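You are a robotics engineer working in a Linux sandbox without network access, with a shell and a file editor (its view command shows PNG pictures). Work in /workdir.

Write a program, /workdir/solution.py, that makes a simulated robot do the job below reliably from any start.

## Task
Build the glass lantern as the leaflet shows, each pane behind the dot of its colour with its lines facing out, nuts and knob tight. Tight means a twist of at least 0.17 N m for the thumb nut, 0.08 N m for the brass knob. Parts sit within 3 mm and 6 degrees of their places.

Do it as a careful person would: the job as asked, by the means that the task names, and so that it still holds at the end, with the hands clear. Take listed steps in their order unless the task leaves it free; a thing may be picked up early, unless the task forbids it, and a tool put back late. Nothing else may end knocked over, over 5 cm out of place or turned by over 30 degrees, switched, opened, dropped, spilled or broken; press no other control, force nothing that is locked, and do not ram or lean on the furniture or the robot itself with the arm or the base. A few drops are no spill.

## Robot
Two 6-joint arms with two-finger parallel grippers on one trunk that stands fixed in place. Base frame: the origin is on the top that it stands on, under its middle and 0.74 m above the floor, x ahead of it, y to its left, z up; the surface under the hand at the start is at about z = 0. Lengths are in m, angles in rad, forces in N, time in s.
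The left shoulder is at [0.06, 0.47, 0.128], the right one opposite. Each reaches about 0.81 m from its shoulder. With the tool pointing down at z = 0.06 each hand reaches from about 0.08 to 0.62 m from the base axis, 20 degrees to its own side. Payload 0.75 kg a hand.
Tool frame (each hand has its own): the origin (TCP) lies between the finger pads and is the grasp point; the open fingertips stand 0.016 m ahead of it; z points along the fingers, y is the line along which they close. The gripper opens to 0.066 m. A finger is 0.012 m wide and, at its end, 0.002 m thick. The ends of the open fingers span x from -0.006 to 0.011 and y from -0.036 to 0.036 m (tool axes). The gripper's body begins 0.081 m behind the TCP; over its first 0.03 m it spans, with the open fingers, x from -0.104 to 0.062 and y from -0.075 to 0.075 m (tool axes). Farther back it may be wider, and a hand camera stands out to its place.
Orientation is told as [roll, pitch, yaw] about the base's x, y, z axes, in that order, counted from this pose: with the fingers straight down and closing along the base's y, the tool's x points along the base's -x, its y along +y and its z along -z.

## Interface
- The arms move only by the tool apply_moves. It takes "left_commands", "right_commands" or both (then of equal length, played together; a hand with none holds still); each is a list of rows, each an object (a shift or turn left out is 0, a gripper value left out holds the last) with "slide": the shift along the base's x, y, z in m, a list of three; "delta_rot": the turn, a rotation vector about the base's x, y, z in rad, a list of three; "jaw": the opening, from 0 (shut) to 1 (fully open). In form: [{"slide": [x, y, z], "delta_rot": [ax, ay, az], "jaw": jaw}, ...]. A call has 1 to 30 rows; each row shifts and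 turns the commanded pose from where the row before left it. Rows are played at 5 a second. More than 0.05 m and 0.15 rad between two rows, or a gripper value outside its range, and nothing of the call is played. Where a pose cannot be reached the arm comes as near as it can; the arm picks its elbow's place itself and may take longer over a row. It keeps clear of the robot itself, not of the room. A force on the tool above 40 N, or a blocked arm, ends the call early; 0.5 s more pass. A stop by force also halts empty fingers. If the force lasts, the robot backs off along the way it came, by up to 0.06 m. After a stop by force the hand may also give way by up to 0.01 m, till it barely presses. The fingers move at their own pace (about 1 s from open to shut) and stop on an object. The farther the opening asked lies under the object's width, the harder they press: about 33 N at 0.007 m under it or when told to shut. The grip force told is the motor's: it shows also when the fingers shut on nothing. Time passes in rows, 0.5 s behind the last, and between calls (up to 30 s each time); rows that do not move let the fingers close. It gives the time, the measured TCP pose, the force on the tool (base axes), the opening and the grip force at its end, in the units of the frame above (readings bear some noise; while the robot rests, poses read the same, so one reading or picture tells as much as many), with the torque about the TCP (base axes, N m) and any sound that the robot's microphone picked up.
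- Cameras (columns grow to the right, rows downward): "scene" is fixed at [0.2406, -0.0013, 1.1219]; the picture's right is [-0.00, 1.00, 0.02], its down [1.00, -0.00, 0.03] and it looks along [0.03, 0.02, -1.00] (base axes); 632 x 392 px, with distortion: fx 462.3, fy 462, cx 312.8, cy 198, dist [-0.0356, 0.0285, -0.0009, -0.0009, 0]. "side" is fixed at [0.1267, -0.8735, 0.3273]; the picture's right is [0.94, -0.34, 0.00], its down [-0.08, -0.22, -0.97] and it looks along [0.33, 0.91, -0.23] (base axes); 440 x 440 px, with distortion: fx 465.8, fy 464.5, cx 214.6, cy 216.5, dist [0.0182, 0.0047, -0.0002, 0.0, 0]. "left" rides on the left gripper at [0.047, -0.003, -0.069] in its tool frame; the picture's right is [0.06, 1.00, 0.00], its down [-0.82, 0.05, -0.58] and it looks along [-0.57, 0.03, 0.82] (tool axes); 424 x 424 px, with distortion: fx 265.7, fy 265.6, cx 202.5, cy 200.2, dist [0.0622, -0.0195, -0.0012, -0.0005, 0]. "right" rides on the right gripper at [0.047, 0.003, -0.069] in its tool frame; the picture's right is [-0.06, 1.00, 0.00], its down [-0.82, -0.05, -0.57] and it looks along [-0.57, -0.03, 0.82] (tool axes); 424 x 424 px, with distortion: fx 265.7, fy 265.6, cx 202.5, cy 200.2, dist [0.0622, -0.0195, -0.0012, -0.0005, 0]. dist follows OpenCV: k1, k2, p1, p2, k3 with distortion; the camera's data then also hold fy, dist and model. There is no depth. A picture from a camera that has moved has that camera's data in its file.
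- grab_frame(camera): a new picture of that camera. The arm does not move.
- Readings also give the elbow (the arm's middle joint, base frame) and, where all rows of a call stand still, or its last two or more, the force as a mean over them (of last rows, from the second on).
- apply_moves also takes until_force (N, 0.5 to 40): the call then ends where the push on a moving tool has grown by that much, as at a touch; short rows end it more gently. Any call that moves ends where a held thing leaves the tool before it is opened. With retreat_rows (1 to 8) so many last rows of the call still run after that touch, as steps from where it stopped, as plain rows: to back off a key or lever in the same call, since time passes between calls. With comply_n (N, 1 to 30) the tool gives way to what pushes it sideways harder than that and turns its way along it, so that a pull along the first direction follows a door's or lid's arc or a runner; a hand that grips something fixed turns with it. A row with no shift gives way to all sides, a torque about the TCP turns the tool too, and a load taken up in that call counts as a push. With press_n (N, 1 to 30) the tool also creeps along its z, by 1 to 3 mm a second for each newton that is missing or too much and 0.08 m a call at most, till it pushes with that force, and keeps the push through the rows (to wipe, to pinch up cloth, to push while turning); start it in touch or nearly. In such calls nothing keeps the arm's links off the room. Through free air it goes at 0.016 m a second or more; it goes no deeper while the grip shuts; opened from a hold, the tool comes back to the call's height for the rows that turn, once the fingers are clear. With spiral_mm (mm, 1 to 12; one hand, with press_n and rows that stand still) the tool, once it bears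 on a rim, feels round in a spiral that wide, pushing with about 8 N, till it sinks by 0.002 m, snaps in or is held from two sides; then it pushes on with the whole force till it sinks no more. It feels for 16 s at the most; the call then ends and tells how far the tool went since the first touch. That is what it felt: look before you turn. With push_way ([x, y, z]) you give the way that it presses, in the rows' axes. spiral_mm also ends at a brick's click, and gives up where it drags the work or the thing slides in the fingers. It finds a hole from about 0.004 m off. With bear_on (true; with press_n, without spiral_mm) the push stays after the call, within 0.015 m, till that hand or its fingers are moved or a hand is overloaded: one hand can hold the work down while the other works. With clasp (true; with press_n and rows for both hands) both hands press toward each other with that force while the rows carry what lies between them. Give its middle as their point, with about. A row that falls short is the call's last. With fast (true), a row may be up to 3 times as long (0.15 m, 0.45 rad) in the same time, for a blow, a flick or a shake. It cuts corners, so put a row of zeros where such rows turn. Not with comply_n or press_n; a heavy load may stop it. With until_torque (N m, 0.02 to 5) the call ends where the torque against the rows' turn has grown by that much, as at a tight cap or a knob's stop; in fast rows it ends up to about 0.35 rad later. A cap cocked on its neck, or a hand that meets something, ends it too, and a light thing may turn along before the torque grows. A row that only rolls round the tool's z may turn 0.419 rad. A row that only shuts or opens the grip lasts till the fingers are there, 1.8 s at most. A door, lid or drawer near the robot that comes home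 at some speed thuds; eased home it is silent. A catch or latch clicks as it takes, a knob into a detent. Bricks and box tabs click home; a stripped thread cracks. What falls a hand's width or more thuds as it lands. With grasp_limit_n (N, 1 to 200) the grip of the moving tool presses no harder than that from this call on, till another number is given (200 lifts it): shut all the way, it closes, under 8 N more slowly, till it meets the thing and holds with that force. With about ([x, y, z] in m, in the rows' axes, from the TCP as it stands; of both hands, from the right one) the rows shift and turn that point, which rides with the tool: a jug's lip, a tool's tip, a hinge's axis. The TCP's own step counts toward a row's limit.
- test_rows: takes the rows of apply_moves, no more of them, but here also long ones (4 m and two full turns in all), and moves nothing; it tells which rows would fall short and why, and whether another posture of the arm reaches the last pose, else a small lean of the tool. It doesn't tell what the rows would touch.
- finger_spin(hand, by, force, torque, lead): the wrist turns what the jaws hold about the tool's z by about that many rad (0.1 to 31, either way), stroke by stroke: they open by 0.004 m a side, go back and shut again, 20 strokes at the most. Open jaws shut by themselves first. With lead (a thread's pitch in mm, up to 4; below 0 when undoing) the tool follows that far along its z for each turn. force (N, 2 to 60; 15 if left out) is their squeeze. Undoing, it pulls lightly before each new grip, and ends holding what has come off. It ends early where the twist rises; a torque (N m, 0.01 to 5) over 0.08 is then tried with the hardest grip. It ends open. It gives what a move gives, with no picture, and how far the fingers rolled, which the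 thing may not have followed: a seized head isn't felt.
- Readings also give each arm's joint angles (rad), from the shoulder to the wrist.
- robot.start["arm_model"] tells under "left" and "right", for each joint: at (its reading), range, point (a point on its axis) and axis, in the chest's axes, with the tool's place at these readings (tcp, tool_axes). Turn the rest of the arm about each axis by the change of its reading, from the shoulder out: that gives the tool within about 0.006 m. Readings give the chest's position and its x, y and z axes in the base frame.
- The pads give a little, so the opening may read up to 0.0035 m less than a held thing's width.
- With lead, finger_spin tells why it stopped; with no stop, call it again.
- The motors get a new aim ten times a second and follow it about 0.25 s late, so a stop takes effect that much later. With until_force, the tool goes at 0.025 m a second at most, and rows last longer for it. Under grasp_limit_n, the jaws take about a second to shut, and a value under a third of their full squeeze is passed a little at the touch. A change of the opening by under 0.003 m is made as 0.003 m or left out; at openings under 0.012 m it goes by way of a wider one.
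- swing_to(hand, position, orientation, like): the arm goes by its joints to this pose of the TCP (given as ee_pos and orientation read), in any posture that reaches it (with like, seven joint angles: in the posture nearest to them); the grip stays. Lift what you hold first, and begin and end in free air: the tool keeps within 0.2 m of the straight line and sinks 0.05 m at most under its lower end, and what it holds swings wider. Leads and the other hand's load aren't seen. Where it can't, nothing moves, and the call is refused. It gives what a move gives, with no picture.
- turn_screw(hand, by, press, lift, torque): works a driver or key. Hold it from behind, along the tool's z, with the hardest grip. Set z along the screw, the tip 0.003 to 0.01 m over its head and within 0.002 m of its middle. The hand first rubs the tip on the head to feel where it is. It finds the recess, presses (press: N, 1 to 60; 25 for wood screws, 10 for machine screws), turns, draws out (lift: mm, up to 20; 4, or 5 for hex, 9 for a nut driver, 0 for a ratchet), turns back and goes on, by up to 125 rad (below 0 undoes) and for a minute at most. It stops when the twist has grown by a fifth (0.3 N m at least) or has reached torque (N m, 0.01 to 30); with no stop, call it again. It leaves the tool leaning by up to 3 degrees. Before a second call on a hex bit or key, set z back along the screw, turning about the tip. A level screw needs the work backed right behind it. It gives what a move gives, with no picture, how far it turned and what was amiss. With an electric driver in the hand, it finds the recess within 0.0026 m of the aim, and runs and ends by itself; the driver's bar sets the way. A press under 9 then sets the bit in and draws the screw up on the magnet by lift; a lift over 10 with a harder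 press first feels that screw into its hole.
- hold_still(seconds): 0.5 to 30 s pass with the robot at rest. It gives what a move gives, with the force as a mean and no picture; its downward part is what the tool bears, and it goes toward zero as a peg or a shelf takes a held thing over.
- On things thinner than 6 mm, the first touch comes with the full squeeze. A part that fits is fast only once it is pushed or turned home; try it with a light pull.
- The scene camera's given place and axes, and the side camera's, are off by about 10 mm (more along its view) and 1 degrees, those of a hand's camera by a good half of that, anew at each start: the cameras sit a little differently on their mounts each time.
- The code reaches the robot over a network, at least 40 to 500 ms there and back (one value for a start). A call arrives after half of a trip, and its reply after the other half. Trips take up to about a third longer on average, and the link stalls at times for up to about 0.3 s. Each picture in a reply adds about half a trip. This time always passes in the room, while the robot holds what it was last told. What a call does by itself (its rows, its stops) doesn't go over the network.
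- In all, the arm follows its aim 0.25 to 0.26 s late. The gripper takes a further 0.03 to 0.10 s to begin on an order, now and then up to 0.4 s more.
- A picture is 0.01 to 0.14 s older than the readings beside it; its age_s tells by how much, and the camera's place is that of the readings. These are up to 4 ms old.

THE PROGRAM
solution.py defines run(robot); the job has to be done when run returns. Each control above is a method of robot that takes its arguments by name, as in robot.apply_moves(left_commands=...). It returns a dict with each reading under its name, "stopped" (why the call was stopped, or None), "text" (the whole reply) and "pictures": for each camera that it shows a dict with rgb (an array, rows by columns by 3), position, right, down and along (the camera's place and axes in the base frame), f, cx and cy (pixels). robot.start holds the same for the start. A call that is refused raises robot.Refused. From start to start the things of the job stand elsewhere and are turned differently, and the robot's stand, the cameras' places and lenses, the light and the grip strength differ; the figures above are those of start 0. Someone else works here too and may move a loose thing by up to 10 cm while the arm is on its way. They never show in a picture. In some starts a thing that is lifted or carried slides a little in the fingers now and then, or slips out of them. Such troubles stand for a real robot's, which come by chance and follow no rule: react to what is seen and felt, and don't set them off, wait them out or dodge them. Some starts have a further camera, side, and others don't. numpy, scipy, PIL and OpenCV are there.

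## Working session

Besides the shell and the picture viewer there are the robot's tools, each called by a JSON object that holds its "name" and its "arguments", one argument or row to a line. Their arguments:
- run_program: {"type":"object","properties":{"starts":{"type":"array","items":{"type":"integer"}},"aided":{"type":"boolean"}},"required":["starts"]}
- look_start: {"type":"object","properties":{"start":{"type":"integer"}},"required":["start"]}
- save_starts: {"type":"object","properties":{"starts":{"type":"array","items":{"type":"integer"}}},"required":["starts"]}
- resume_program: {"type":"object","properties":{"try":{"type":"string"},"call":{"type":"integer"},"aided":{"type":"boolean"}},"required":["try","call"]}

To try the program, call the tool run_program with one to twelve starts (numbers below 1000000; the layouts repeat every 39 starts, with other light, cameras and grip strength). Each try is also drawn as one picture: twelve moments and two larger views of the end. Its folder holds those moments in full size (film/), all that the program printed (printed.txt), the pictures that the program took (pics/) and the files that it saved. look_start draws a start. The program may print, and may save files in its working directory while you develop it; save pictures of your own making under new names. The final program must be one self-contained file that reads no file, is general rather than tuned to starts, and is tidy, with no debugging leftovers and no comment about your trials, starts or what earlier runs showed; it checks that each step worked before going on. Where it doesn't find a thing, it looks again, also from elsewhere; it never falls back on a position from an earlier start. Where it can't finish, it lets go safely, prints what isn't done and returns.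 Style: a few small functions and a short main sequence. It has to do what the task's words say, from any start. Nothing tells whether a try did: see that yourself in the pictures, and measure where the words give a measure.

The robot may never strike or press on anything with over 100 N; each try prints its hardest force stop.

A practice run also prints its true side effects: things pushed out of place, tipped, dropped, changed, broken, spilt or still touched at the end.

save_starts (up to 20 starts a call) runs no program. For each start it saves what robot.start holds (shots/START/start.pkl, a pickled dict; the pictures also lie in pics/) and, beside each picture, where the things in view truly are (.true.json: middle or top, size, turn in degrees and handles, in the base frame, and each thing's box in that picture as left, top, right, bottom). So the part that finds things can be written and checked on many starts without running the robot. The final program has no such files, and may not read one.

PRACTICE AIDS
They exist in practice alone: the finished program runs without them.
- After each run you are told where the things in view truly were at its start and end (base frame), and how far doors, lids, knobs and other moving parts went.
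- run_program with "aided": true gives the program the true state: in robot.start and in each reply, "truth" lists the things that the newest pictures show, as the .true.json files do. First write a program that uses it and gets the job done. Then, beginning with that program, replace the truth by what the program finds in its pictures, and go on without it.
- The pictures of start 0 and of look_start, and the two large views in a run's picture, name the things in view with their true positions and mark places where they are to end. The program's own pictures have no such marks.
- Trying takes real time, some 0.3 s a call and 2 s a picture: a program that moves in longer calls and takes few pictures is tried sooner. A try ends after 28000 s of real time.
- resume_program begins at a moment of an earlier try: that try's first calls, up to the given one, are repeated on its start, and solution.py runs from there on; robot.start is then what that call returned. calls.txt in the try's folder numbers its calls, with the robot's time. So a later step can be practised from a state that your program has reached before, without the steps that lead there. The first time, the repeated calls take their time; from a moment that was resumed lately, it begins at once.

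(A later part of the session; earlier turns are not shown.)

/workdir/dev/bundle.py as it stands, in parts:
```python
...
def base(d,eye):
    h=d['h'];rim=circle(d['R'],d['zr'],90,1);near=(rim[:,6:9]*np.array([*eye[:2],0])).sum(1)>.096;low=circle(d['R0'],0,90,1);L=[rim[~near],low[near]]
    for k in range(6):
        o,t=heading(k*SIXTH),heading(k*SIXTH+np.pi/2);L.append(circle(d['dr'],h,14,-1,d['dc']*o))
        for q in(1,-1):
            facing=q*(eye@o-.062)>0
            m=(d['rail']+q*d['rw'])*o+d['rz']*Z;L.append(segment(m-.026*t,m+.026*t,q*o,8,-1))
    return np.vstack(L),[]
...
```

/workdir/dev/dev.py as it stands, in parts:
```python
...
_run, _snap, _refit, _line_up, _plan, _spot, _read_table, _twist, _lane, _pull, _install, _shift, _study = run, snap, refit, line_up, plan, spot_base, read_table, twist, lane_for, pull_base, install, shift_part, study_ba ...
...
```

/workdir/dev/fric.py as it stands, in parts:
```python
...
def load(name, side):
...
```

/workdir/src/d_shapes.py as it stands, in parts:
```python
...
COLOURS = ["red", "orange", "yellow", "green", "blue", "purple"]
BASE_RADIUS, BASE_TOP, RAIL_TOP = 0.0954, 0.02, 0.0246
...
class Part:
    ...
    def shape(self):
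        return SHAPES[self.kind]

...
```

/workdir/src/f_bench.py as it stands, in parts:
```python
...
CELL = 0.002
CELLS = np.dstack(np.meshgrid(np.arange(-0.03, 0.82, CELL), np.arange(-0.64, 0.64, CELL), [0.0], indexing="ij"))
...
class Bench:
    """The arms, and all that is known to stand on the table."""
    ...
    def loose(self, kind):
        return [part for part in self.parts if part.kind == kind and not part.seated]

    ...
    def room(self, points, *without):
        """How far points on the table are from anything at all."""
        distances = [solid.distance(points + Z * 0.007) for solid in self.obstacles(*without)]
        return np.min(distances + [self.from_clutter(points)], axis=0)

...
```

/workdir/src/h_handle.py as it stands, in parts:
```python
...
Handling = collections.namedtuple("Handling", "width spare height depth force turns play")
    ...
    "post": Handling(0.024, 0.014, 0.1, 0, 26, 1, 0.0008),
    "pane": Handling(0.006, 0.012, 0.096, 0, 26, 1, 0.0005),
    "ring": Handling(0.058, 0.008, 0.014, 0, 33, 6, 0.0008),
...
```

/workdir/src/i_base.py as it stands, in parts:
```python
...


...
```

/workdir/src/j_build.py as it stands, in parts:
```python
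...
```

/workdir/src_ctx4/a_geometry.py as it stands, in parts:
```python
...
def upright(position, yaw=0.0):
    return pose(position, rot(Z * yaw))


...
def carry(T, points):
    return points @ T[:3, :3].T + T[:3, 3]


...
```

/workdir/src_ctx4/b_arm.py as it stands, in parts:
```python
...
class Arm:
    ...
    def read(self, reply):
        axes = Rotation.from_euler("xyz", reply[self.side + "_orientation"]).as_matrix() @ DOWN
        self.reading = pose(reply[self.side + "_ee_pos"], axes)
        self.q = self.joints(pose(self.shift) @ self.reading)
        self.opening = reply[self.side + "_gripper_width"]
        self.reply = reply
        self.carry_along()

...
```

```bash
        return [(0, pose(middle * heading(k * SIXTH)) @ hold_of(kind, k * SIXTH + side * np.pi / 2))
                for k in range(6) for side in (1, -1)]
    azimuths = np.arange(0, 2 * np.pi, np.pi if kind == "pane" else np.pi / 12)
    dread = 1 if HANDLING[kind].turns else 2
    return [(dread * abs(lean) + 2 * max(0, lean - 0.24), hold_of(kind, azimuth, lean))
            for azimuth in azimuths for lean in ([0] if straight else np.arange(-4, 5) * 0.12)]


def strain(arm, T, rise):
    """How hard it is for an arm to bring its tool straight down to a pose from a height above it."""
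    top = lifted(T, rise)
    excess = norm(arm.wrist(top)) - WRIST_REACH
    if excess > 0.02 or not arm.reaches(T) or not arm.reaches(arm.within_reach(top)):
        return np.inf
    twist = np.abs(arm.joints(T)[[3, 5]] - arm.offsets[[3, 5]])
    return 20 * max(0, excess + 0.012) + 0.02 * twist.sum() + 2 * max(0, twist[1] - 2.6)


def crowding(bench, part, T, opening):
    """How near the hand comes to other things at a pose."""
    room = gap(hand(T, opening), bench.obstacles(part), 0.015)
    tips = carry(T, np.outer([1, -1], (opening / 2 + 0.003) * Y) + 0.016 * Z)
    on_table = tips[0, 2] < 0.012
    return np.inf if room < 0.001 else 40 * (0.015 - room + on_table * max(0, 0.015 - bench.from_clutter(tips).min()))


def remembered(function):
    """Keeps the results of a function of an arm and a pose."""
    known = {}

    def wrapper(arm, T):
        key = arm, (T.round(4) + 0.0).tobytes()
        return known[key] if key in known else known.setdefault(key, function(arm, T))
    return wrapper


def plan(bench, part, seat, rise, straight=False):
    """The easiest way for one arm to take a part and to set it on a seat, in any of its equal turns."""
    handling, options, best = HANDLING[part.kind], [], Plan(np.inf, *[None] * 4)
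    turns = handling.turns or 24
    seats = [seat @ upright(0 * Z, k * 2 * np.pi / turns) for k in range(turns)]
    strain_there = remembered(lambda arm, T: strain(arm, T, rise))
    crowding_here = remembered(lambda _, T: crowding(bench, part, T, min(OPEN, handling.width + 0.022)))
    crowding_there = remembered(lambda _, T: crowding(bench, part, T, handling.width + handling.spare))
    for arm, (awkward, hold) in itertools.product(bench.arms, holds(part.kind, straight)):
        cost = awkward + strain(arm, part.pose @ hold, 0.03)
        if cost < np.inf:
            options += [Plan(cost + strain_there(arm, seat @ hold), arm, part, hold, seat) for seat in seats]
    for way in sorted(options, key=lambda option: option.cost):
        if way.cost >= best.cost:
            break
        cost = way.cost + crowding_here(None, part.pose @ way.hold) + crowding_there(None, way.seat @ way.hold)
        if cost < best.cost:
            best = way._replace(cost=cost)
    return best


def refit(bench, view, part, freedom, frame=None, reach=(0, 0, 0), starts=()):
    """The pose that fits the view best, of those near the part's own and within reach of the starts."""
    others = solids_of(other for other in bench.parts if other is not part)
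    best = fit([view], part.shape, part.pose, freedom, frame, (5, 3, 2, 2), others)[:2]
    if best[1] < 0.85:
        for T in [T for start in starts for T in scan([view], part.shape, start, reach, others, 3)]:
            T, share, _ = fit([view], part.shape, T, freedom, frame, (5, 3, 2, 2), others)
            if share > best[1] + 0.08:
                best = T, share - 0.04
    return best


def see_standing(bench, view, part, reach=0.004):
    """Corrects the pose of a part that stands upright; gives the share of its outline that was found."""
    freedom = [0.003] * 3 + [FIXED, FIXED, 0.1 if HANDLING[part.kind].turns else FIXED]
    part.pose, share = refit(bench, view, part, freedom, None, [reach, reach, min(reach, 0.006)], [part.pose])
    return share


def see_held(bench, view, arm, error=0.001):
    """Corrects the pose of the part in the fingers; gives the share of its outline that was found."""
    part, tcp = arm.held, arm.tcp
    turn = 25 * error if part.kind in ("post", "ring") else 3 * error if part.kind == "pane" else FIXED
    frame = pose(tcp[:3, 3], part.pose[:3, :3] @ rot(Z * bearing(arm.grip[1, :3])))
    starts = [turned_about(part.pose, tcp[:3, 3], angle * tcp[:3, 1]) for angle in (0, -0.06, 0.06)]
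    freedom = [error / 2, error, error, 15 * error, 6 * error, turn]
    part.pose, share = refit(bench, view, part, freedom, frame, [0.003, 0.003, 0.008], starts)
    arm.grip = inv(tcp) @ part.pose
    return share


def see_lantern(bench, view, reach=0.0):
    """Corrects the pose of all that is built, by the top ring if that is on and else by the base."""
    part = (bench.seated("ring") or [bench.base])[0]
    T, share = refit(bench, view, part, [0.002, 0.002, 0.001, FIXED, FIXED, 0.01], None, [reach] * 3, [part.pose] * (reach > 0))
    bench.shift_lantern(T @ inv(part.pose))
    return share


def close_in(bench, arm, part, hold, heights):
    """Brings the open fingers round a standing part, looking at each of the heights, and shuts them."""
    handling = HANDLING[part.kind]
    for height in heights:
        arm.go(arm.within_reach(lifted(part.pose @ hold, height)), stride=0.01, learn=0.5)
        see_standing(bench, snap(arm), part)
        if norm((part.pose @ hold - arm.tcp)[:3, 3]) < 0.002:
            break
    arm.jaws(0, handling.force)
    if abs(arm.opening - handling.width + 0.0015) > 0.004:
        raise Trouble("the fingers missed the " + part.kind)
    arm.held, arm.grip = part, inv(arm.tcp) @ part.pose
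    arm.grip[1, 3] = inv(hold)[1, 3]


def rise(arm, height):
    start = arm.tcp
    arm.go(*[arm.within_reach(lifted(start, share * height)) for share in (0.5, 1)], stride=0.012)


def take(bench, way):
    """Grips a part, lifts it clear and measures how it sits in the fingers."""
    arm, part = way.arm, way.part
    opening = min(OPEN, HANDLING[part.kind].width + 0.022)
    travel(bench, arm, arm.within_reach(lifted(part.pose @ way.hold, 0.05)), opening=opening)
    if see_standing(bench, snap(arm), part, 0.015) < LOOKS[part.kind].share:
        raise Trouble("the %s is no longer where it was seen" % part.kind)
    close_in(bench, arm, part, way.hold, (0.022, 0, 0, 0))
    rise(arm, 0.06)
    see_held(bench, snap(arm), arm, 0.002)


def carrying(arm, seat, height, entry):
    """The tool pose that has the held part over its seat, tipped about the mouth of its guide if out of reach."""
    return arm.within_reach(lifted(seat, height) @ inv(arm.grip), carry(seat, entry * Z))


def offset_of(part, seat):
    """Where a part's origin is in the frame of its seat, and how far it is turned."""
    local = inv(seat) @ part.pose
    turns = HANDLING[part.kind].turns
    return local[:3, 3], wrap(bearing(local[:3, 0]), 2 * np.pi / turns) if turns else 0.0


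def sink(arm, depth, stride=0.002):
    """Lowers the tool from where it is, with no sideways correction."""
    start = arm.tcp
    steps = np.linspace(0, depth, 2 + int(abs(depth) / stride))[1:]
    if not arm.follow([lifted(start, -step) for step in steps], learn=0):
        raise Trouble(arm.reply["stopped"])


def let_go(arm):
    handling = HANDLING[arm.held.kind]
    arm.held = None
    arm.jaws(handling.width + handling.spare)


def set_down(bench, arm, seat):
    """Stands the held part on the table."""
    part = arm.held
    travel(bench, arm, carrying(arm, seat, 0.05, 0))
    see_held(bench, snap(arm), arm)
    arm.go(carrying(arm, seat, 0.008, 0), stride=0.01)
    sink(arm, offset_of(part, seat)[0][2] + 0.006)
    let_go(arm)
    rise(arm, 0.045)
    part.pose = upright(part.pose[:3, 3], bearing(part.pose[:3, 0]))
    if see_standing(bench, snap(arm), part) < LOOKS[part.kind].share:
        raise Trouble("the %s did not stay where it was set down" % part.kind)


def free_spots(bench, part, cost_of):
    """Places on the table with room for a part, the best first."""
    spots = CELLS[70:320:8, 90:-90:8].reshape(-1, 3)
    room = bench.room(spots, part) - part.radius
    cost = cost_of(spots) + 10 * (0.05 - room).clip(0) + 0.3 * norm(spots - part.pose[:3, 3], axis=1)
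    return [pose(spots[index]) for index in np.argsort(cost) if room[index] > 0.015]


def shift_part(bench, part, cost_of, suits=lambda spot: True):
    """Moves a part to a free place on the table."""
    for spot in free_spots(bench, part, cost_of)[:40:2]:
        way = plan(bench, part, spot, 0.03)
        if way.arm and suits(spot):
            take(bench, way)
            return set_down(bench, way.arm, way.seat)
    raise Trouble("there is no place to move the %s to" % part.kind)
E
cat > src/i_base.py <<'E'


# ---------------------------------------------------------------- the base: finding it, and bringing it within reach

STUDIES = [(0, 0, 0.3, 0.3), (0, 0, 0.6, 0.36), (1.4, 0, 0.3, 0.28), (-1.4, 0, 0.3, 0.28), (0, 0, 0, 0.25),
           (2.6, 0, 0.6, 0.28), (0.7, 1.2, 0.45, 0.27), (-0.7, -1.2, 0.45, 0.27)]
BASE_REACH = {"left": 0.535, "right": 0.465}
PULL_HEIGHT = 0.068


def spot_base(view, guess):
    """The base's pose as one view tells it, the share of its outline that was found and the information matrix."""
    freedom = [0.02] * 3 + [0.1] * 3
    best = fit([view], SHAPES["base"], guess, freedom)
    if best[1] < 0.85:
        for (_, T), turn in itertools.product(proposals(Survey([view]), "base", 3), np.arange(-3, 3) * SIXTH / 6):
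            start = upright(T[:3, 3], bearing(guess[:3, 0]) + turn)
            best = max(best, fit([view], SHAPES["base"], start, freedom, spans=(14, 8, 5, 3, 2, 2)), key=lambda x: x[1])
    T, share, information = best
    return T, share * (len(outline_in(view, SHAPES["base"], T)[0]) > 110), information


def study_pose(arm, base, azimuth, towards, lean, distance):
    target = carry(base.pose, BASE_TOP * Z)
    radial = arm.radial(target)
    T = viewpoint(arm, target, radial + azimuth, tipping(radial + towards, lean), distance)
    return arm.within_reach(lifted(T, max(0, 0.175 - T[2, 3])))


def find_base(bench):
    """Looks for the base from one place after another."""
    for arm in bench.arms:
        stations = [study_pose(arm, bench.base, *STUDIES[0])] * (bench.base in bench.parts)
        for T in stations + [survey_poses(arm, bench.surveys)[index] for index in (0, 7, 1, 8, 9, 6, 2)]:
            travel(bench, arm, T, opening=OPEN)
            T, share, _ = spot_base(snap(arm), bench.base.pose)
            if share > LOOKS["base"].share:
                bench.parts += [bench.base] * (bench.base not in bench.parts)
                return bench.shift_lantern(upright(T[:3, 3] * [1, 1, 0], bearing(T[:3, 0])) @ inv(bench.base.pose))
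    raise Trouble("the base is nowhere to be seen")


def study_base(bench):
    """Calibrates both arms on the base, and reads which rods are long and which dot is where."""
    base, views = bench.base, []
    bench.places.append(base.pose)
    for arm, study in itertools.product(bench.arms, STUDIES):
        T = study_pose(arm, base, *study)
        if arm.reaches(T) and gap(hand(T, OPEN), bench.fixtures) > 0.015:
            travel(bench, arm, T, opening=OPEN)
            view = snap(arm)
            T, share, information = spot_base(view, base.pose)
            if share > LOOKS["base"].share:
                if apart(T, base.pose) > (0.025 if len(arm.sightings) > 2 else 0.07):
                    raise Trouble("the base has moved")
                record_sighting(arm, view, T, information, len(bench.places) - 1)
                calibrate(bench.arms, bench.places)
                base.pose = bench.places[-1]
                views.append((arm, view))
    if min(sum(owner is arm for owner, _ in views) for arm in bench.arms) < 4:
        raise Trouble("the base was not seen well enough")
    for arm, view in views:
        view.pose = arm.forward(arm.joints(view.told @ inv(arm.bracket)) + arm.offsets) @ arm.mount
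        view.blinds = fingers(view.pose @ inv(arm.mount), OPEN)
    survey = Survey([view for _, view in views])
    if rod_lengths(survey, base) @ np.sign(np.array(ROD_TOPS) - np.mean(ROD_TOPS)) < 0:
        base.pose = base.pose @ upright(0 * Z, SIXTH)
    bench.dots = read_dots(survey, base)


def overreach(bench, spots):
    """How much farther from the shoulders the base would stand at these spots than is good for building on it."""
    return sum((norm((spots - arm.shoulder)[..., :2], axis=-1) - BASE_REACH[arm.side]).clip(0) for arm in bench.arms)


def lane_for(bench):
    """Points along the best way for the base, to a place where both arms reach all over it."""
    start = bench.base.pose[:3, 3] * [1, 1, 0]
    movable = [part for part in bench.parts if part.pose[2, 3] < 0.006]
    ends = CELLS[90:170:2, 270:360:2].reshape(-1, 1, 1, 3)
    share = np.linspace(0, 1, 21)[:, None]
    bends = np.linspace(-0.04, 0.04, 5)[:, None, None] * Y * np.minimum(1, norm(ends - start, axis=-1, keepdims=True) / 0.15)
    lanes = start + share * (ends - start) + bends * np.sin(np.pi * share)
    squeeze = (BASE_RADIUS + 0.012 - bench.room(lanes, *movable)).clip(0)
    pole = (0.185 - norm(ends[:, 0], axis=-1)).clip(0)
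    cost = (overreach(bench, ends[:, 0]) + 0.6 * (squeeze - squeeze[..., :1]).max(-1) + 0.4 * pole
            + 0.05 * norm(np.diff(lanes, axis=2), axis=-1).sum(-1))
    return lanes[np.unravel_index(np.argmin(cost), cost.shape)]


def clear_lane(bench, lane):
    """Moves the loose parts that stand in the base's way aside."""
    def from_lane(spots):
        return norm(spots[..., None, :2] - lane[:, :2], axis=-1).min(-1) - BASE_RADIUS

    for part in bench.parts:
        near = from_lane(part.pose[:3, 3])
        behind = near > apart(part.pose, bench.base.pose) - BASE_RADIUS - 0.002
        if not part.seated and part.pose[2, 3] < 0.006 and near < part.radius + 0.02 and not behind:
            owner = min(bench.arms, key=lambda arm: apart(pose(arm.shoulder), part.pose))
            shift_part(bench, part, lambda spots: 20 * (part.radius + 0.06 - from_lane(spots)).clip(0)
                       + 5 * (norm((spots - owner.shoulder)[:, :2], axis=1) - 0.53).clip(0))


def pull_base(bench, shift):
    """Slides the base over the table by the rod that leads the way, gripped low so that nothing tips."""
    base, options = bench.base, []
    for arm, rod, side, skew in itertools.product(bench.arms, RODS, (1, -1), (0, -0.25, 0.25)):
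        astray = abs(wrap(bearing(base.pose[:3, :3] @ rod) - bearing(shift)))
        T = pose(carry(base.pose, rod + PULL_HEIGHT * Z), tool_axes(bearing(shift) + side * np.pi / 2 + skew))
        if astray < SIXTH:
            cost = sum(strain(arm, G, 0.1) for G in (T, pose(shift) @ T)) + crowding(bench, base, pose(shift) @ T, 0.026)
            options.append((cost + 2 * astray + abs(skew) + crowding(bench, None, T, 0.026), arm, inv(base.pose) @ T))
    cost, arm, hold = min(options, key=lambda option: option[0])
    if cost == np.inf:
        raise Trouble("no hand can get at the base's rods")
    travel(bench, arm, arm.within_reach(lifted(base.pose @ hold, 0.11), carry(base.pose @ hold, 0.075 * -Z)), opening=0.026)
    for height in (0.075, 0.035, 0):
        if see_lantern(bench, snap(arm), 0.008) < 0.5:
            raise Trouble("the base is no longer where it was seen")
        arm.go(arm.within_reach(lifted(base.pose @ hold, height)), stride=0.012, learn=0.5)
    arm.jaws(0, 33)
    start, bias = arm.tcp, arm.bias
    for share in (0.4, 1):
        arm.go(pose(share * shift) @ start, stride=0.008, learn=0.8)
    arm.bias = bias
    arm.follow([arm.tcp], learn=0)
    bench.shift_lantern(pose((arm.tcp - start)[:3, 3] * [1, 1, 0]))
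    arm.jaws(0.03)
    rise(arm, 0.11)


def place_base(bench):
    """Step one: the base stands where both arms reach it, and both are calibrated on it there."""
    find_base(bench)
    study_base(bench)
    take_stock(bench)
    for pulls in range(7):
        lane = lane_for(bench)
        if norm(lane[-1] - lane[0]) < 0.012 or overreach(bench, lane[0]) < overreach(bench, lane[-1]) + 0.005:
            break
        clear_lane(bench, lane)
        ahead = lane[norm(lane - lane[0], axis=1) < 0.08][-1]
        pull_base(bench, ahead - lane[0])
        find_base(bench)
    if pulls:
        study_base(bench)
        take_stock(bench)
E
cat > src/j_build.py <<'E'


# ---------------------------------------------------------------- building

Seat = collections.namedtuple("Seat", "name kind anchor local entry colour torque", defaults=(None, 0))
LEVER = {"pane": 0.029, "ring": ROD_CIRCLE, "post": 0.015}
PROBES = [np.zeros(3)] * 2 + [r * heading(a * np.pi / 2) for r in (1, 2) for a in (1, 3, 0, 2, 0.5, 2.5, 1.5, 3.5)]
PITCH = 0.002


def seats_of(dots):
    """The leaflet's steps after the first: which part goes where, and how far above its seat its guide begins."""
    eaves = BASE_TOP + POST_HEIGHT
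    return ([Seat("cup", "cup", "base", pose(BASE_TOP * Z), 0.005), Seat("candle", "candle", "base", pose(0.0255 * Z), 0.0265)]
            + [Seat("post %d" % (k + 1), "post", "base", upright(RODS[k] + BASE_TOP * Z, (k + 3.5) * SIXTH), ROD_TOPS[k] - BASE_TOP)
               for k in range(6)]
            + [Seat(colour + " pane", "pane", "base", upright(PANE_CIRCLE * heading(k * SIXTH) + RAIL_TOP * Z, (k - 1.5) * SIXTH),
                    eaves - RAIL_TOP, colour) for k, colour in enumerate(dots)]
            + [Seat("top ring", "ring", "base", pose(eaves * Z), max(ROD_TOPS) - eaves)]
            + [Seat("thumb nut %d" % (k // 2 + 1), "nut", "base", pose(RODS[k] + (eaves + RING_HEIGHT) * Z),
                    ROD_TOPS[k] - eaves - RING_HEIGHT, torque=0.26) for k in (1, 3, 5)]
            + [Seat("cap", "cap", "ring", pose(0.002 * Z), 0.006), Seat("knob", "knob", "cap", pose(0.0376 * Z), 0.007, torque=0.14)])


def locate(bench, seat, view=None):
    """Where a seat is, corrected by a view if one is given."""
    anchor = bench.seated(seat.anchor)[0]
    if view:
        see_lantern(bench, view)
        if anchor.kind == "cap":
            see_standing(bench, view, anchor)
    return anchor.pose @ seat.local


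def fetch(bench, seat):
    """Takes the part for a seat, by way of a place on the table if no one arm can do it. Gives the arm and the seat."""
    def best_way(parts):
        ways = [plan(bench, part, locate(bench, seat), seat.entry + 0.012, seat.torque > 0) for part in parts]
        return min(ways, key=lambda way: way.cost)

    parts = [part for part in bench.loose(seat.kind) if part.colour == seat.colour]
    if not parts:
        raise Trouble("no %s was found" % seat.kind)
    way = best_way(parts)
    if not way.arm and not HANDLING[seat.kind].turns:
        owner = min(bench.arms, key=lambda arm: apart(pose(arm.shoulder), locate(bench, seat)))
        part = min(parts, key=lambda part: apart(pose(owner.shoulder), part.pose))
        shift_part(bench, part, lambda spots: sum(weight * (norm((spots - arm.shoulder)[:, :2], axis=1) - 0.555).clip(0)
                                                  for arm in bench.arms for weight in [30 if arm is owner else 5]),
                   lambda spot: best_way([Part(part.kind, spot)]).arm)
        way = best_way([part])
    if not way.arm:
        raise Trouble("no arm can bring the %s to its place" % seat.kind)
    seat = seat._replace(local=seat.local @ inv(locate(bench, seat)) @ way.seat)
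    if bench.watcher is not way.arm:
        travel(bench, way.arm, way.arm.within_reach(lifted(way.seat @ way.hold, seat.entry + 0.04)), opening=OPEN)
        see_lantern(bench, snap(way.arm), 0.008)
        bench.watcher = way.arm
    take(bench, way)
    return way.arm, seat


def hover(bench, arm, seat):
    travel(bench, arm, carrying(arm, locate(bench, seat), seat.entry + 0.025, seat.entry))
    view = snap(arm)
    see_held(bench, view, arm)
    locate(bench, seat, view)


def line_up(bench, arm, seat, probe):
    """Brings the held part just over the mouth of its guide, till the picture shows it there. Gives its height."""
    part, play = arm.held, HANDLING[seat.kind].play
    probe = pose(1.4 * play * probe)
    for attempt in range(12):
        goals = [carrying(arm, locate(bench, seat) @ probe, seat.entry + height, seat.entry) for height in (0.012, 0.004)]
        arm.go(*goals, stride=0.004, learn=0.45)
        view = snap(arm)
        see_held(bench, view, arm)
        shift, turn = offset_of(part, locate(bench, seat, view) @ probe)
        miss = norm(shift[:2] * ([0.6, 1] if seat.kind == "pane" else 1)) + 0.5 * abs(turn) * LEVER.get(seat.kind, 0)
        if miss < play * (1 + attempt / 8):
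            break
    return shift[2]


def height_held(bench, arm, seat):
    see_held(bench, snap(arm), arm)
    return offset_of(arm.held, locate(bench, seat))[0][2]


def insert(bench, arm, seat):
    """Finds the mouth of the guide with the held part, and lowers the part to its seat."""
    hover(bench, arm, seat)
    for probe in PROBES:
        sink(arm, line_up(bench, arm, seat, probe) - seat.entry + 0.009)
        height = height_held(bench, arm, seat)
        if height < seat.entry - 0.0035:
            break
    else:
        raise Trouble("the %s does not go in" % seat.name)
    for extra in (0.002, 0.006, 0.012):
        heights = np.linspace(height - 0.003, -extra, 4 + int(abs(height) / 0.005))
        arm.follow([carrying(arm, locate(bench, seat), h, seat.entry) for h in heights], learn=0)
        height = height_held(bench, arm, seat)
        if height < 0.0015:
            return


def stroke_for(bench, arm, T):
    """The turn about the upright that winds the wrist back from a pose, and the free stroke from there."""
    angles = np.linspace(-2.7, 2.7, 37) - (arm.joints(T) - arm.offsets)[5]
    free = [gap(hand(T @ upright(0 * Z, angle), 0.04), bench.fixtures) > 0.012 for angle in angles]
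    runs = [[angle for angle, _ in run] for clear, run in itertools.groupby(zip(angles, free), lambda x: x[1]) if clear]
    if not runs:
        raise Trouble("the hand has no room to turn")
    longest = max(runs, key=len)
    return -longest[0], longest[-1] - longest[0]


def twist(arm, start, centre, angles, **options):
    """Turns the held part clockwise from a pose, following its thread down with a light push."""
    path = [lifted(turned_about(start, centre, -angle * Z), -0.002 - PITCH * angle / (2 * np.pi)) for angle in angles]
    return arm.follow(path, learn=0, **options)


def tighten(arm, centre, torque):
    """Turns on in small steps till the twist is reached; tells whether it was."""
    start = arm.tcp
    for angle in np.arange(1, 16) * 0.015:
        twist(arm, start, centre, [angle] * 2)
        if arm.reply[arm.side + "_wrist_torque"][2] > torque:
            arm.follow([arm.tcp], learn=0)
            return True
    return False


def screw_on(bench, arm, seat):
    """Sets the held part on its thread, and turns it stroke by stroke till it is tight."""
    part = arm.held
    back, stroke = stroke_for(bench, arm, carrying(arm, locate(bench, seat), 0, 0))
    seat = seat._replace(local=seat.local @ upright(0 * Z, back))
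    hold = hold_of(seat.kind, bearing((inv(arm.grip)[:3, :3] @ DOWN)[:, 0]))
    hover(bench, arm, seat)
    sink(arm, line_up(bench, arm, seat, np.zeros(3)) - seat.entry + 0.004)
    for _ in range(int(2 * np.pi * 0.016 / PITCH / stroke)):
        centre = locate(bench, seat)[:3, 3]
        if not twist(arm, arm.tcp, centre, np.arange(0.1, stroke, 0.1), until_torque=0.6 * seat.torque):
            if tighten(arm, centre, seat.torque):
                return
        see_held(bench, snap(arm), arm)
        let_go(arm)
        part.pose = pose(part.pose[:3, 3], locate(bench, seat)[:3, :3])
        arm.go(lifted(part.pose @ hold, 0.004))
        view = snap(arm)
        locate(bench, seat, view)
        see_standing(bench, view, part)
        close_in(bench, arm, part, hold, (0, 0, 0))
    raise Trouble("the %s does not get tight" % seat.name)


def install(bench, seat):
    """Brings a part to its seat, lets go, and checks that it sits there."""
    arm, seat = fetch(bench, seat)
    part = arm.held
    (screw_on if seat.torque else insert)(bench, arm, seat)
    let_go(arm)
    rise(arm, 0.045)
    part.pose, part.seated = locate(bench, seat), True
    view = snap(arm)
    locate(bench, seat, view)
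    share = see_standing(bench, view, part)
    shift, turn = offset_of(part, locate(bench, seat))
    print("RESULT", seat.name, (shift * 1e3).round(1), "%.1f deg, share %.2f" % (np.degrees(turn), share))
    if seat.kind != "cap":
        part.pose = locate(bench, seat)


def persist(bench, step, *arguments):
    """Tries a step, and after a mishap looks over the table and tries again."""
    for attempt in range(3):
        try:
            return step(bench, *arguments)
        except Trouble as trouble:
            print("Trouble:", trouble)
            if any(arm.held for arm in bench.arms) or attempt == 2:
                raise
            for arm in bench.arms:
                if arm.tcp[2, 3] < 0.2:
                    arm.jaws(min(OPEN, arm.opening + 0.02))
                    rise(arm, 0.2 - arm.tcp[2, 3])
            if bench.dots:
                take_stock(bench)


def run(robot):
    bench = Bench(robot)
    persist(bench, place_base)
    for seat in seats_of(bench.dots):
        persist(bench, install, seat)
    for arm in bench.arms:
        park(bench, arm)
E
cat > dev/dev.py <<'E'


import sys as _sys
_run, _snap, _refit, _line_up, _plan, _spot, _read_table, _twist, _lane, _pull, _install, _shift, _study = run, snap, refit, line_up, plan, spot_base, read_table, twist, lane_for, pull_base, install, shift_part, study_base
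SKIP = globals().get('SKIP', ())


def err(G, T):
    return (np.r_[T[:3, 3] - G[:3, 3], six_of(T @ inv(G))[3:]] * MM).round(1)


def force(a):
    return np.round(a.reply[a.side + '_ft_force'], 1)


def snap(arm):
    v = _snap(arm); note('view', tag=_sys._getframe(1).f_code.co_name, side=arm.side, q=arm.q, pose=v.pose, tcp=arm.tcp, opening=arm.opening); v.entry = LOG[-1]
    return v


def refit(bench, view, part, *a, **k):
    T, share = _refit(bench, view, part, *a, **k); tag = _sys._getframe(1).f_code.co_name[4:] + '/' + _sys._getframe(2).f_code.co_name
    n = len(outline_in(view, part.shape, T, solids_of(p for p in bench.parts if p is not part))[0])
    note('fit', tag=tag, what=part.kind, T0=part.pose, T=T, share=share, n=n, view=view.entry, args=a, parts=[(p.kind, p.pose) for p in bench.parts if p is not part])
    print('  %d fit %s %s %.2f n%d' % (CALLS[0], tag, part.kind, share, n), *err(part.pose, T))
    return T, share


def spot_base(view, guess):
    T, share, H = _spot(view, guess); print('  %d spot %.2f' % (CALLS[0], share), *err(guess, T), 'at', T[:2, 3].round(3))
    note('fit', tag='spot', what='base', T0=guess, T=T, share=share, n=0, view=view.entry, parts=[])
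    return T, share, H


def study_base(bench):
    _study(bench); print('%d STUDIED' % CALLS[0], bench.base.pose[:2, 3], bench.dots)


def read_table(bench, survey):
    t = time.time()
    note('survey', views=[v.entry for v in survey.views], seated=[(p.kind, p.pose, p.colour) for p in bench.parts if p.seated])
    _read_table(bench, survey)
    LOG[-1]['found'] = [(p.kind, p.pose, p.colour) for p in bench.parts if not p.seated]
    print('%d STOCK' % CALLS[0], {k: len(bench.loose(k)) + len(bench.seated(k)) - l.count for k, l in LOOKS.items() if len(bench.loose(k)) + len(bench.seated(k)) != l.count} or 'complete', '%.0fs' % (time.time() - t),
          *['%s(%d,%d,%d)' % (p.kind, *p.pose[:3, 3] * 1e3) for p in bench.parts if not p.seated and p.kind not in ('post', 'pane')])


def line_up(bench, arm, seat, probe):
    h = _line_up(bench, arm, seat, probe); S = locate(bench, seat); s, t = offset_of(arm.held, S)
    print('  %d LINED probe' % CALLS[0], probe[:2].round(1), 'off', ((s - Z * seat.entry) * 1e3).round(2), 'turn %.1f' % np.degrees(t), 'tilt', err(S, arm.held.pose)[3:5], force(arm))
    return h


def plan(bench, part, *a):
    t = time.time(); w = _plan(bench, part, *a)
    if w.arm: print('  %d plan %s %s %s cost %.2f lean %.2f q5 %.2f -> %.2f  (%.1fs)' % (CALLS[0], part.kind, part.colour or '', w.arm.side, w.cost, w.hold[2, 0], w.arm.joints(part.pose @ w.hold)[5], w.arm.joints(w.seat @ w.hold)[5], time.time() - t))
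    else: print('  no plan', part.kind)
    return w


def twist(arm, start, centre, angles, **k):
    q = arm.q; ok = _twist(arm, start, centre, angles, **k)
    print('  %d twist %.3f did %.3f' % (CALLS[0], angles[-1], -six_of(arm.tcp @ inv(start))[5] if angles[-1] < 1 else arm.q[5] - q[5]), 'tcp', ((arm.tcp[:3, 3] - centre) * 1e3).round(1), 'torque', arm.reply[arm.side + '_wrist_torque'], force(arm), arm.opening)
    return ok


def lane_for(bench):
    l = _lane(bench); print('%d LANE' % CALLS[0], l[0, :2].round(3), l[10, :2].round(3), l[-1, :2].round(3), 'over %.3f -> %.3f' % (overreach(bench, l[0]), overreach(bench, l[-1])), 'room %.3f' % (bench.room(l, *[p for p in bench.parts if p.pose[2, 3] < .006]).min() - BASE_RADIUS))
    return l


def shift_part(bench, part, *a):
    p = part.pose[:2, 3].copy(); _shift(bench, part, *a); print('%d SHIFTED' % CALLS[0], part.kind, p.round(3), part.pose[:2, 3].round(3))


def install(bench, seat):
    if seat.kind in SKIP: return
    print('%d ----' % CALLS[0], seat.name); _install(bench, seat)


def run(robot):
    robot = Proxy(robot)
    try: _run(robot)
    except Exception: traceback.print_exc(file=_sys.stdout, limit=-4)
    dump(robot)
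    print(' ' * 1500)
E
echo "SKIP=('pane','cup','candle')" > tmp/skip.py
./build.sh dev/hooks.py tmp/skip.py dev/dev.py
cat > tmp/a.py <<'E'
from dev.lab import *
import time
class RR: pass
ims=[];labs=[]
def px(p): return ((p[...,1::-1]-CELLS[0,0,1::-1])/CELL).round().astype(np.int32)
for d in ['021_start%d'%n for n in (1,2,4,10,16,25,27,34)]:
    r=Run(d); b,V=survey_views(r); RR.start=r.start;t=time.time()
    print('==',d)
    for v in V['first']:
        w=copy.copy(v); w.pose=v.told; w.blinds=fingers(v.told@inv(v.arm.mount),OPEN); t=time.time()
        T,share,_=s._spot(w,pose()); print('spot %.2f'%share,(T[:2,3]-b.base.pose[:2,3]).round(3),'%.0f'%np.degrees(wrap(bearing(T[:3,0])-bearing(b.base.pose[:3,0]),SIXTH)),'%.1fs'%(time.time()-t),end='; ')
    print()
    S=Survey(V['survey']); s._read_table(b,S)
    print({k:len(b.loose(k)) for k in LOOKS})
    l=lane_for(b)
    im=(np.exp(S.layer(0)[1][...,2])*170).clip(0,255).astype(np.uint8);im=np.dstack([im]*3)
    im[b.clutter==0,1:]//=2
    for sol,col in [(x,(0,0,255)) for x in b.fixtures]+[(x,(0,255,0)) for x in solids_of(b.parts)]:
        cv2.polylines(im,[cv2.convexHull(px(sol.points))],True,col)
    cv2.polylines(im,[px(l)],False,(0,255,255)); cv2.circle(im,tuple(map(int,px(l[-1]))),int(BASE_RADIUS/CELL),(0,255,255))
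    ims.append(im[:380]);labs.append(d)
montage(ims,'tmp/m1.png',2,labels=labs)
E
./py tmp/a.py
```

```text
1718 solution.py
== 021_start1
spot 0.99 [-0.004  0.002] -2 0.5s; spot 1.00 [-0.011  0.011] -3 0.6s; spot 0.95 [-0.009  0.008] 3 0.6s; spot 0.90 [-0.012  0.001] 3 0.5s; 
{'base': 0, 'ring': 1, 'post': 6, 'pane': 6, 'cap': 1, 'candle': 1, 'cup': 1, 'nut': 3, 'knob': 1}
0 LANE [ 0.268 -0.01 ] [ 0.247 -0.023] [ 0.226 -0.036] over 0.040 -> 0.000 room 0.024
== 021_start2
spot 0.96 [-0.01  -0.006] 1 0.4s; spot 1.00 [-0.004 -0.012] 1 0.5s; spot 0.99 [ 0.015 -0.022] -2 0.4s; spot 0.99 [ 0.008 -0.021] -2 0.5s; 
{'base': 0, 'ring': 1, 'post': 6, 'pane': 6, 'cap': 1, 'candle': 1, 'cup': 1, 'nut': 3, 'knob': 1}
0 LANE [0.373 0.031] [ 0.3   -0.002] [ 0.226 -0.036] over 0.130 -> 0.000 room 0.038
== 021_start4
spot 0.98 [-0.019 -0.006] 3 0.5s; spot 1.00 [-0.008 -0.018] 2 0.6s; spot 0.00 [ 0.004 -0.019] -4 0.4s; spot 0.93 [ 0.012 -0.003] -4 0.5s; 
{'base': 0, 'ring': 1, 'post': 6, 'pane': 6, 'cap': 1, 'candle': 1, 'cup': 1, 'nut': 2, 'knob': 1}
0 LANE [0.393 0.06 ] [0.288 0.02 ] [ 0.182 -0.02 ] over 0.161 -> 0.001 room -0.025
== 021_start10
spot 0.99 [-0.005  0.025] 1 0.5s; spot 0.00 [-0.013  0.018] 1 0.4s; spot 0.98 [-0.005  0.005] 1 0.5s; spot 1.00 [-0.003  0.004] 1 0.5s; 
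{'base': 0, 'ring': 1, 'post': 6, 'pane': 6, 'cap': 1, 'candle': 1, 'cup': 1, 'nut': 3, 'knob': 1}
0 LANE [0.233 0.029] [0.208 0.004] [ 0.182 -0.02 ] over 0.063 -> 0.001 room 0.002
== 021_start16
spot 1.00 [-0.004  0.018] 3 0.6s; spot 1.00 [-0.001  0.006] 3 0.6s; spot 1.00 [-0.022  0.005] 2 0.5s; spot 1.00 [-0.022  0.008] 2 0.5s; 
{'base': 0, 'ring': 1, 'post': 6, 'pane': 6, 'cap': 1, 'candle': 1, 'cup': 1, 'nut': 3, 'knob': 1}
0 LANE [0.341 0.038] [0.266 0.007] [ 0.19  -0.024] over 0.115 -> 0.000 room 0.013
== 021_start25
spot 0.95 [-0.02  -0.039] -4 0.6s; spot 1.00 [-0.015 -0.033] -4 0.6s; spot 0.99 [ 0.008 -0.011] -2 0.5s; spot 1.00 [ 0.007 -0.01 ] -1 0.6s; 
{'base': 0, 'ring': 1, 'post': 6, 'pane': 6, 'cap': 1, 'candle': 1, 'cup': 1, 'nut': 3, 'knob': 1}
0 LANE [0.39  0.054] [0.308 0.009] [ 0.226 -0.036] over 0.154 -> 0.000 room 0.031
== 021_start27
spot 0.98 [-0.001  0.03 ] -2 0.6s; spot 1.00 [-0.019  0.032] -2 0.6s; spot 0.96 [0.008 0.004] -3 0.6s; spot 0.90 [0.016 0.01 ] -3 0.5s; 
{'base': 0, 'ring': 1, 'post': 6, 'pane': 6, 'cap': 1, 'candle': 1, 'cup': 1, 'nut': 2, 'knob': 1}
0 LANE [0.287 0.055] [0.235 0.017] [ 0.182 -0.02 ] over 0.107 -> 0.001 room -0.019
== 021_start34
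spot 1.00 [-0.014  0.016] -2 0.5s; spot 1.00 [-0.027  0.015] -2 0.6s; spot 0.98 [-0.001 -0.002] -1 0.5s; spot 0.93 [0.001 0.002] -1 0.6s; 
{'base': 0, 'ring': 1, 'post': 6, 'pane': 6, 'cap': 1, 'candle': 1, 'cup': 1, 'nut': 3, 'knob': 1}
0 LANE [0.367 0.022] [0.274 0.001] [ 0.182 -0.02 ] over 0.123 -> 0.001 room -0.013
```

View /workdir/tmp/m1.png

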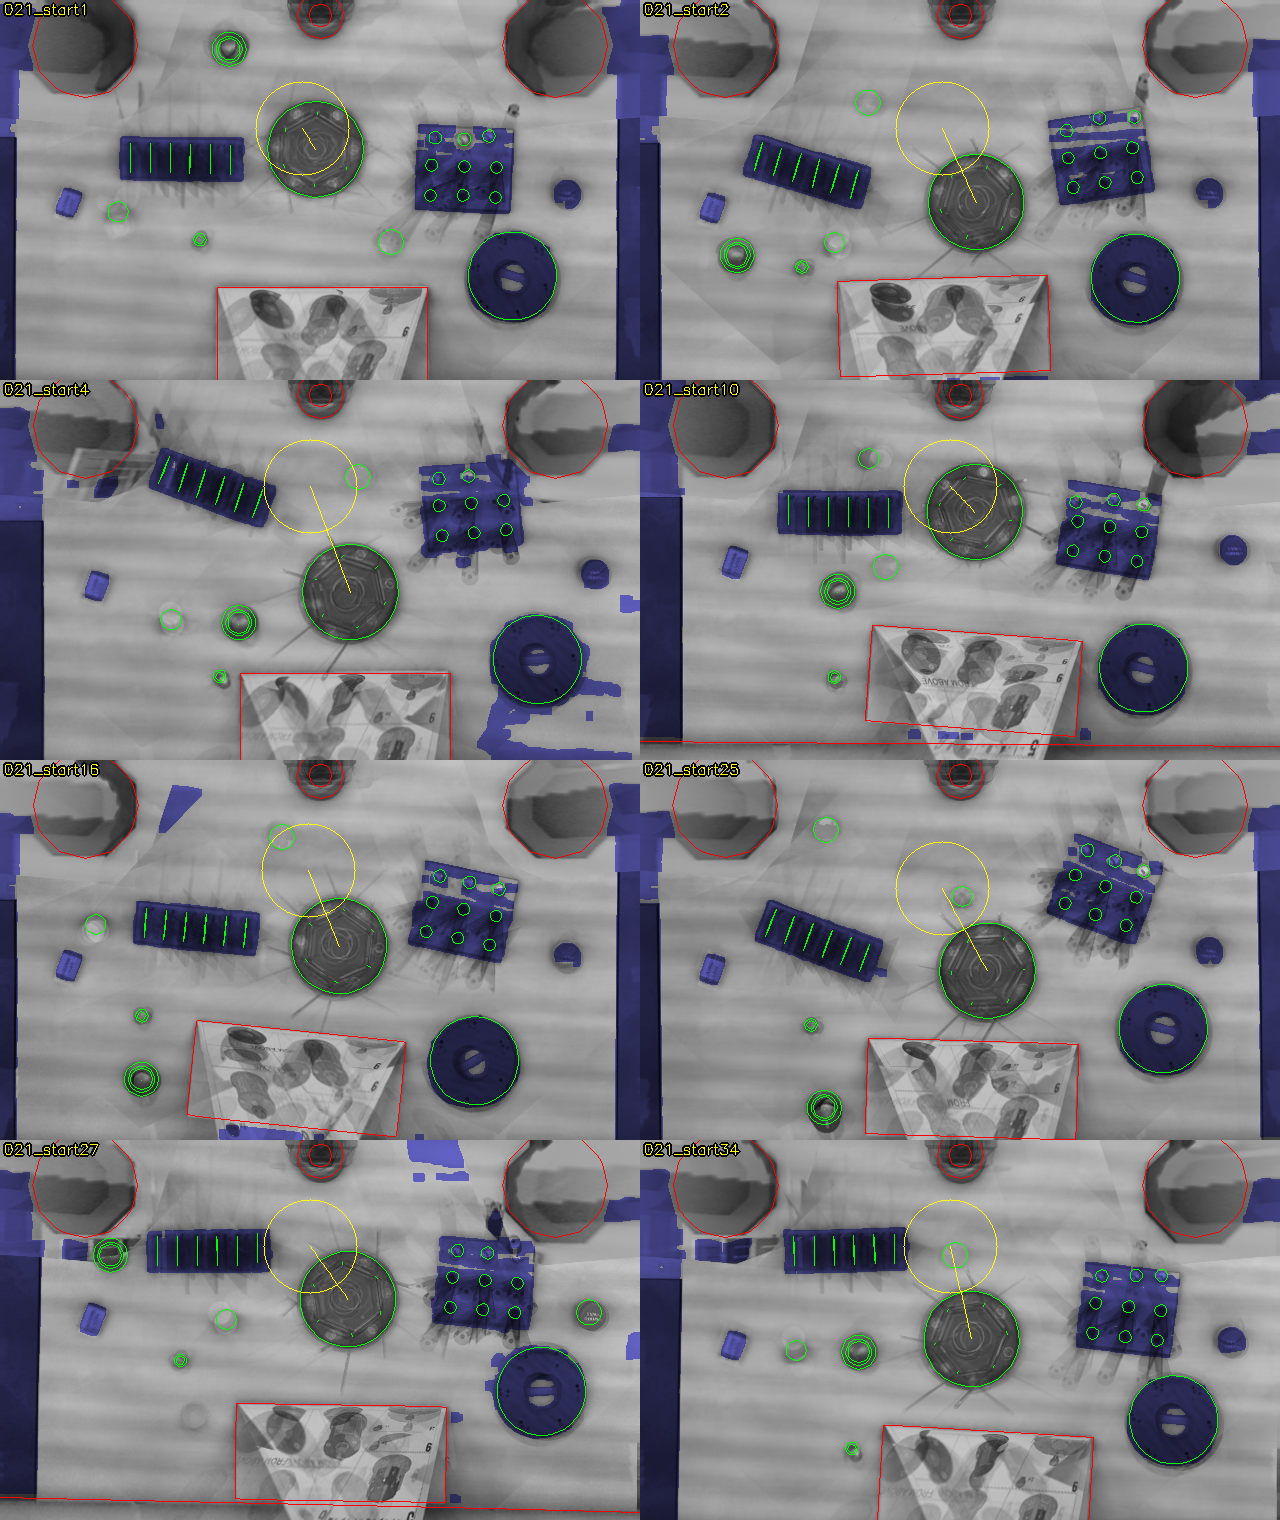

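```bash
cd /workdir && python3 - <<'E'
def sub(f,a,b):
    s=open(f).read(); assert s.count(a)==1,(f,a,s.count(a)); open(f,'w').write(s.replace(a,b))
sub('src/i_base.py','''    squeeze = (BASE_RADIUS + 0.012 - bench.room(lanes, *movable)).clip(0)
    pole = (0.185 - norm(ends[:, 0], axis=-1)).clip(0)
    cost = (overreach(bench, ends[:, 0]) + 0.6 * (squeeze - squeeze[..., :1]).max(-1) + 0.4 * pole
''','''    room = bench.room(lanes, *movable) - BASE_RADIUS
    squeeze = 0.3 * (0.015 - room).clip(0) + 3 * (0.004 - room).clip(0)
    pole = (0.18 - norm(ends[:, 0], axis=-1)).clip(0)
    cost = (overreach(bench, ends[:, 0]) + (squeeze - squeeze[..., :1]).max(-1) + pole
''')
sub('src/i_base.py','ends = CELLS[90:170:2, 270:360:2]','ends = CELLS[95:155:2, 285:335]')
sub('src/h_handle.py','"pane": Handling(0.006, 0.012, 0.096,','"pane": Handling(0.006, 0.012, 0.087,')
E
./build.sh dev/hooks.py tmp/skip.py dev/dev.py
cat > tmp/a.py <<'E'
from dev.lab import *
import json
for n in range(39):
    class R: start=pickle.load(open(f'shots/{n}/start.pkl','rb'))
    th={}
    for f in glob.glob(f'shots/{n}/pics/000_*.true.json'):
        for t in json.load(open(f))['things']: th[t['name'],tuple(t['centre'])]=t
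    th=list(th.values()); g=lambda w:[(np.array(t['centre']),np.radians(t['yaw']),t['name']) for t in th if w in t['name']]
    b=Bench(R); c,yaw,_=g('base')[0]; b.base.pose=upright(c*[1,1,0],yaw-np.pi/2); b.parts.append(b.base)
    for c,yaw,nm in g('post'): b.parts.append(Part('post',upright(c-Z*.053,yaw+np.pi)))
    for c,yaw,nm in g('pane'): b.parts.append(Part('pane',upright(c-Z*.05,yaw+np.pi),nm.split()[0]))
    mask=np.zeros(CELLS.shape[:2],bool)
    for p in b.loose('pane'):
        l=carry(inv(p.pose),CELLS); mask|=(abs(l[...,0])<.044)&(abs(l[...,1])<.025)
    for p in b.loose('post'):
        l=carry(inv(p.pose),CELLS); mask|=(abs(l[...,0]+.02)<.06)&(abs(l[...,1])<.032)
    b.clutter=CELL*ndimage.distance_transform_edt(~mask)
    l=s._lane(b); e=l[-1]; d=[norm((e-a.shoulder)[:2]) for a in b.arms]
    print(n,len(b.loose('pane')),l[0,:2].round(3),'->',e[:2].round(3),'d %.3f %.3f'%tuple(d),'room %.3f'%(b.room(l,b.base).min()-BASE_RADIUS),end=' ')
    if d[1]>.468 or e[0]<.185:
        for y in np.arange(0,60,10):
            b.base.pose=upright(e,np.radians(y)); worst=[]
            S=seats_of(COLOURS); keep=list(b.parts)
            for kind in ('post','pane'):
                w=[]
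                for st in S:
                    if st.kind==kind:
                        P=[p for p in b.loose(kind) if p.colour==st.colour][:1]
                        if P: w.append(s._plan(b,P[0],locate(b,st),st.entry+.012).cost)
                worst.append(max(w))
                for st in S:
                    if st.kind==kind=='post': q=Part('post',locate(b,st)); q.seated=True; b.parts.append(q)
            b.parts=keep
            print('%.1f/%.1f'%tuple(worst),end=' ')
    print()
E
time ./py tmp/a.py
```

```text
1719 solution.py
0 6 [ 0.256 -0.02 ] -> [ 0.228 -0.038] d 0.535 0.463 room 0.031 
1 6 [ 0.268 -0.009] -> [ 0.228 -0.038] d 0.535 0.464 room 0.020 
2 6 [0.374 0.027] -> [ 0.228 -0.038] d 0.535 0.464 room 0.038 
3 6 [ 0.281 -0.025] -> [ 0.228 -0.038] d 0.535 0.464 room 0.064 
4 6 [0.395 0.058] -> [0.18  0.014] d 0.471 0.499 room 0.005 0.3/inf 0.3/inf 0.3/inf 0.3/inf 0.3/1.7 0.4/1.7 
5 6 [0.2  0.03] -> [ 0.184 -0.022] d 0.507 0.465 room 0.044 0.8/1.0 0.8/1.0 0.8/1.0 0.8/1.0 0.7/0.9 0.6/0.9 
6 6 [0.414 0.032] -> [ 0.224 -0.036] d 0.532 0.464 room 0.029 
7 6 [ 0.198 -0.024] -> [ 0.196 -0.026] d 0.514 0.464 room 0.056 
8 6 [0.314 0.033] -> [ 0.22  -0.034] d 0.529 0.465 room 0.009 
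9 6 [0.376 0.042] -> [ 0.18  -0.022] d 0.506 0.464 room 0.011 0.8/1.0 0.8/1.0 0.7/1.0 0.6/1.0 0.6/1.0 0.6/1.0 
10 6 [0.231 0.03 ] -> [ 0.18  -0.016] d 0.501 0.470 room 0.005 0.7/1.1 0.7/1.1 0.6/1.1 0.6/1.1 0.6/1.0 0.6/1.0 
11 6 [ 0.248 -0.01 ] -> [ 0.228 -0.038] d 0.535 0.464 room 0.039 
12 6 [0.324 0.041] -> [ 0.18  -0.022] d 0.506 0.464 room 0.007 0.8/1.0 0.8/1.0 0.7/1.0 0.6/1.0 0.6/0.9 0.6/0.9 
13 6 [0.369 0.011] -> [ 0.228 -0.038] d 0.535 0.463 room 0.020 
14 6 [ 0.346 -0.004] -> [ 0.208 -0.03 ] d 0.522 0.464 room 0.016 
15 6 [ 0.274 -0.04 ] -> [ 0.228 -0.038] d 0.535 0.464 room 0.069 
16 6 [0.339 0.039] -> [ 0.184 -0.022] d 0.507 0.465 room 0.015 0.8/1.0 0.8/1.0 0.7/1.0 0.6/1.0 0.6/0.9 0.6/0.9 
17 6 [0.22  0.024] -> [ 0.204 -0.028] d 0.518 0.465 room 0.033 
18 6 [ 0.386 -0.053] -> [ 0.228 -0.036] d 0.533 0.465 room 0.059 
19 6 [ 0.177 -0.019] -> [ 0.18  -0.022] d 0.506 0.464 room 0.036 0.8/1.0 0.8/1.0 0.7/1.0 0.6/1.0 0.6/0.9 0.6/0.9 
20 6 [ 0.349 -0.008] -> [ 0.228 -0.038] d 0.535 0.464 room 0.031 
21 6 [ 0.296 -0.029] -> [ 0.228 -0.038] d 0.535 0.463 room 0.033 
22 6 [ 0.19  -0.006] -> [ 0.184 -0.022] d 0.507 0.465 room 0.044 0.8/1.0 0.8/1.0 0.8/1.0 0.8/1.0 0.7/0.9 0.6/0.9 
23 6 [ 0.271 -0.033] -> [ 0.228 -0.038] d 0.535 0.464 room 0.020 
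24 6 [0.181 0.02 ] -> [ 0.18  -0.022] d 0.506 0.464 room 0.035 0.8/1.0 0.8/1.0 0.7/1.0 0.6/1.0 0.8/0.9 0.8/0.9 
25 6 [0.39  0.049] -> [ 0.228 -0.038] d 0.535 0.464 room 0.025 
26 6 [0.233 0.038] -> [ 0.216 -0.032] d 0.526 0.465 room 0.041 
27 6 [0.281 0.059] -> [0.18  0.004] d 0.481 0.489 room 0.005 0.4/1.7 0.4/inf 0.4/inf 0.4/1.7 0.5/1.5 0.5/1.5 
28 6 [ 0.371 -0.05 ] -> [ 0.228 -0.038] d 0.535 0.464 room 0.040 
29 6 [ 0.351 -0.017] -> [ 0.228 -0.036] d 0.533 0.465 room 0.023 
30 6 [0.354 0.016] -> [ 0.228 -0.038] d 0.535 0.464 room 0.029 
31 6 [ 0.221 -0.011] -> [ 0.216 -0.032] d 0.526 0.465 room 0.033 
32 6 [0.176 0.024] -> [ 0.18  -0.022] d 0.507 0.464 room 0.016 0.8/1.0 0.8/1.0 0.7/1.0 0.6/1.0 0.6/0.9 0.6/0.9 
33 6 [ 0.334 -0.063] -> [ 0.228 -0.038] d 0.535 0.464 room 0.055 
34 6 [0.359 0.026] -> [ 0.18  -0.004] d 0.489 0.481 room 0.005 0.6/1.4 0.6/1.7 0.6/1.9 0.5/1.5 0.6/1.2 0.7/1.2 
35 6 [0.246 0.017] -> [ 0.188 -0.024] d 0.510 0.464 room 0.018 
36 6 [0.3  0.05] -> [0.18  0.016] d 0.470 0.500 room 0.005 0.3/1.8 0.3/1.7 0.3/1.7 0.3/1.7 0.3/1.7 0.3/1.7 
37 6 [ 0.307 -0.063] -> [ 0.228 -0.038] d 0.535 0.464 room 0.012 
38 6 [0.374 0.062] -> [ 0.252 -0.028] d 0.534 0.482 room 0.005 1.2/1.5 1.2/1.5 1.1/1.5 1.1/1.4 0.9/1.3 1.1/1.5 
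real	1m13.850s
user	1m11.038s
sys	0m0.708s
```

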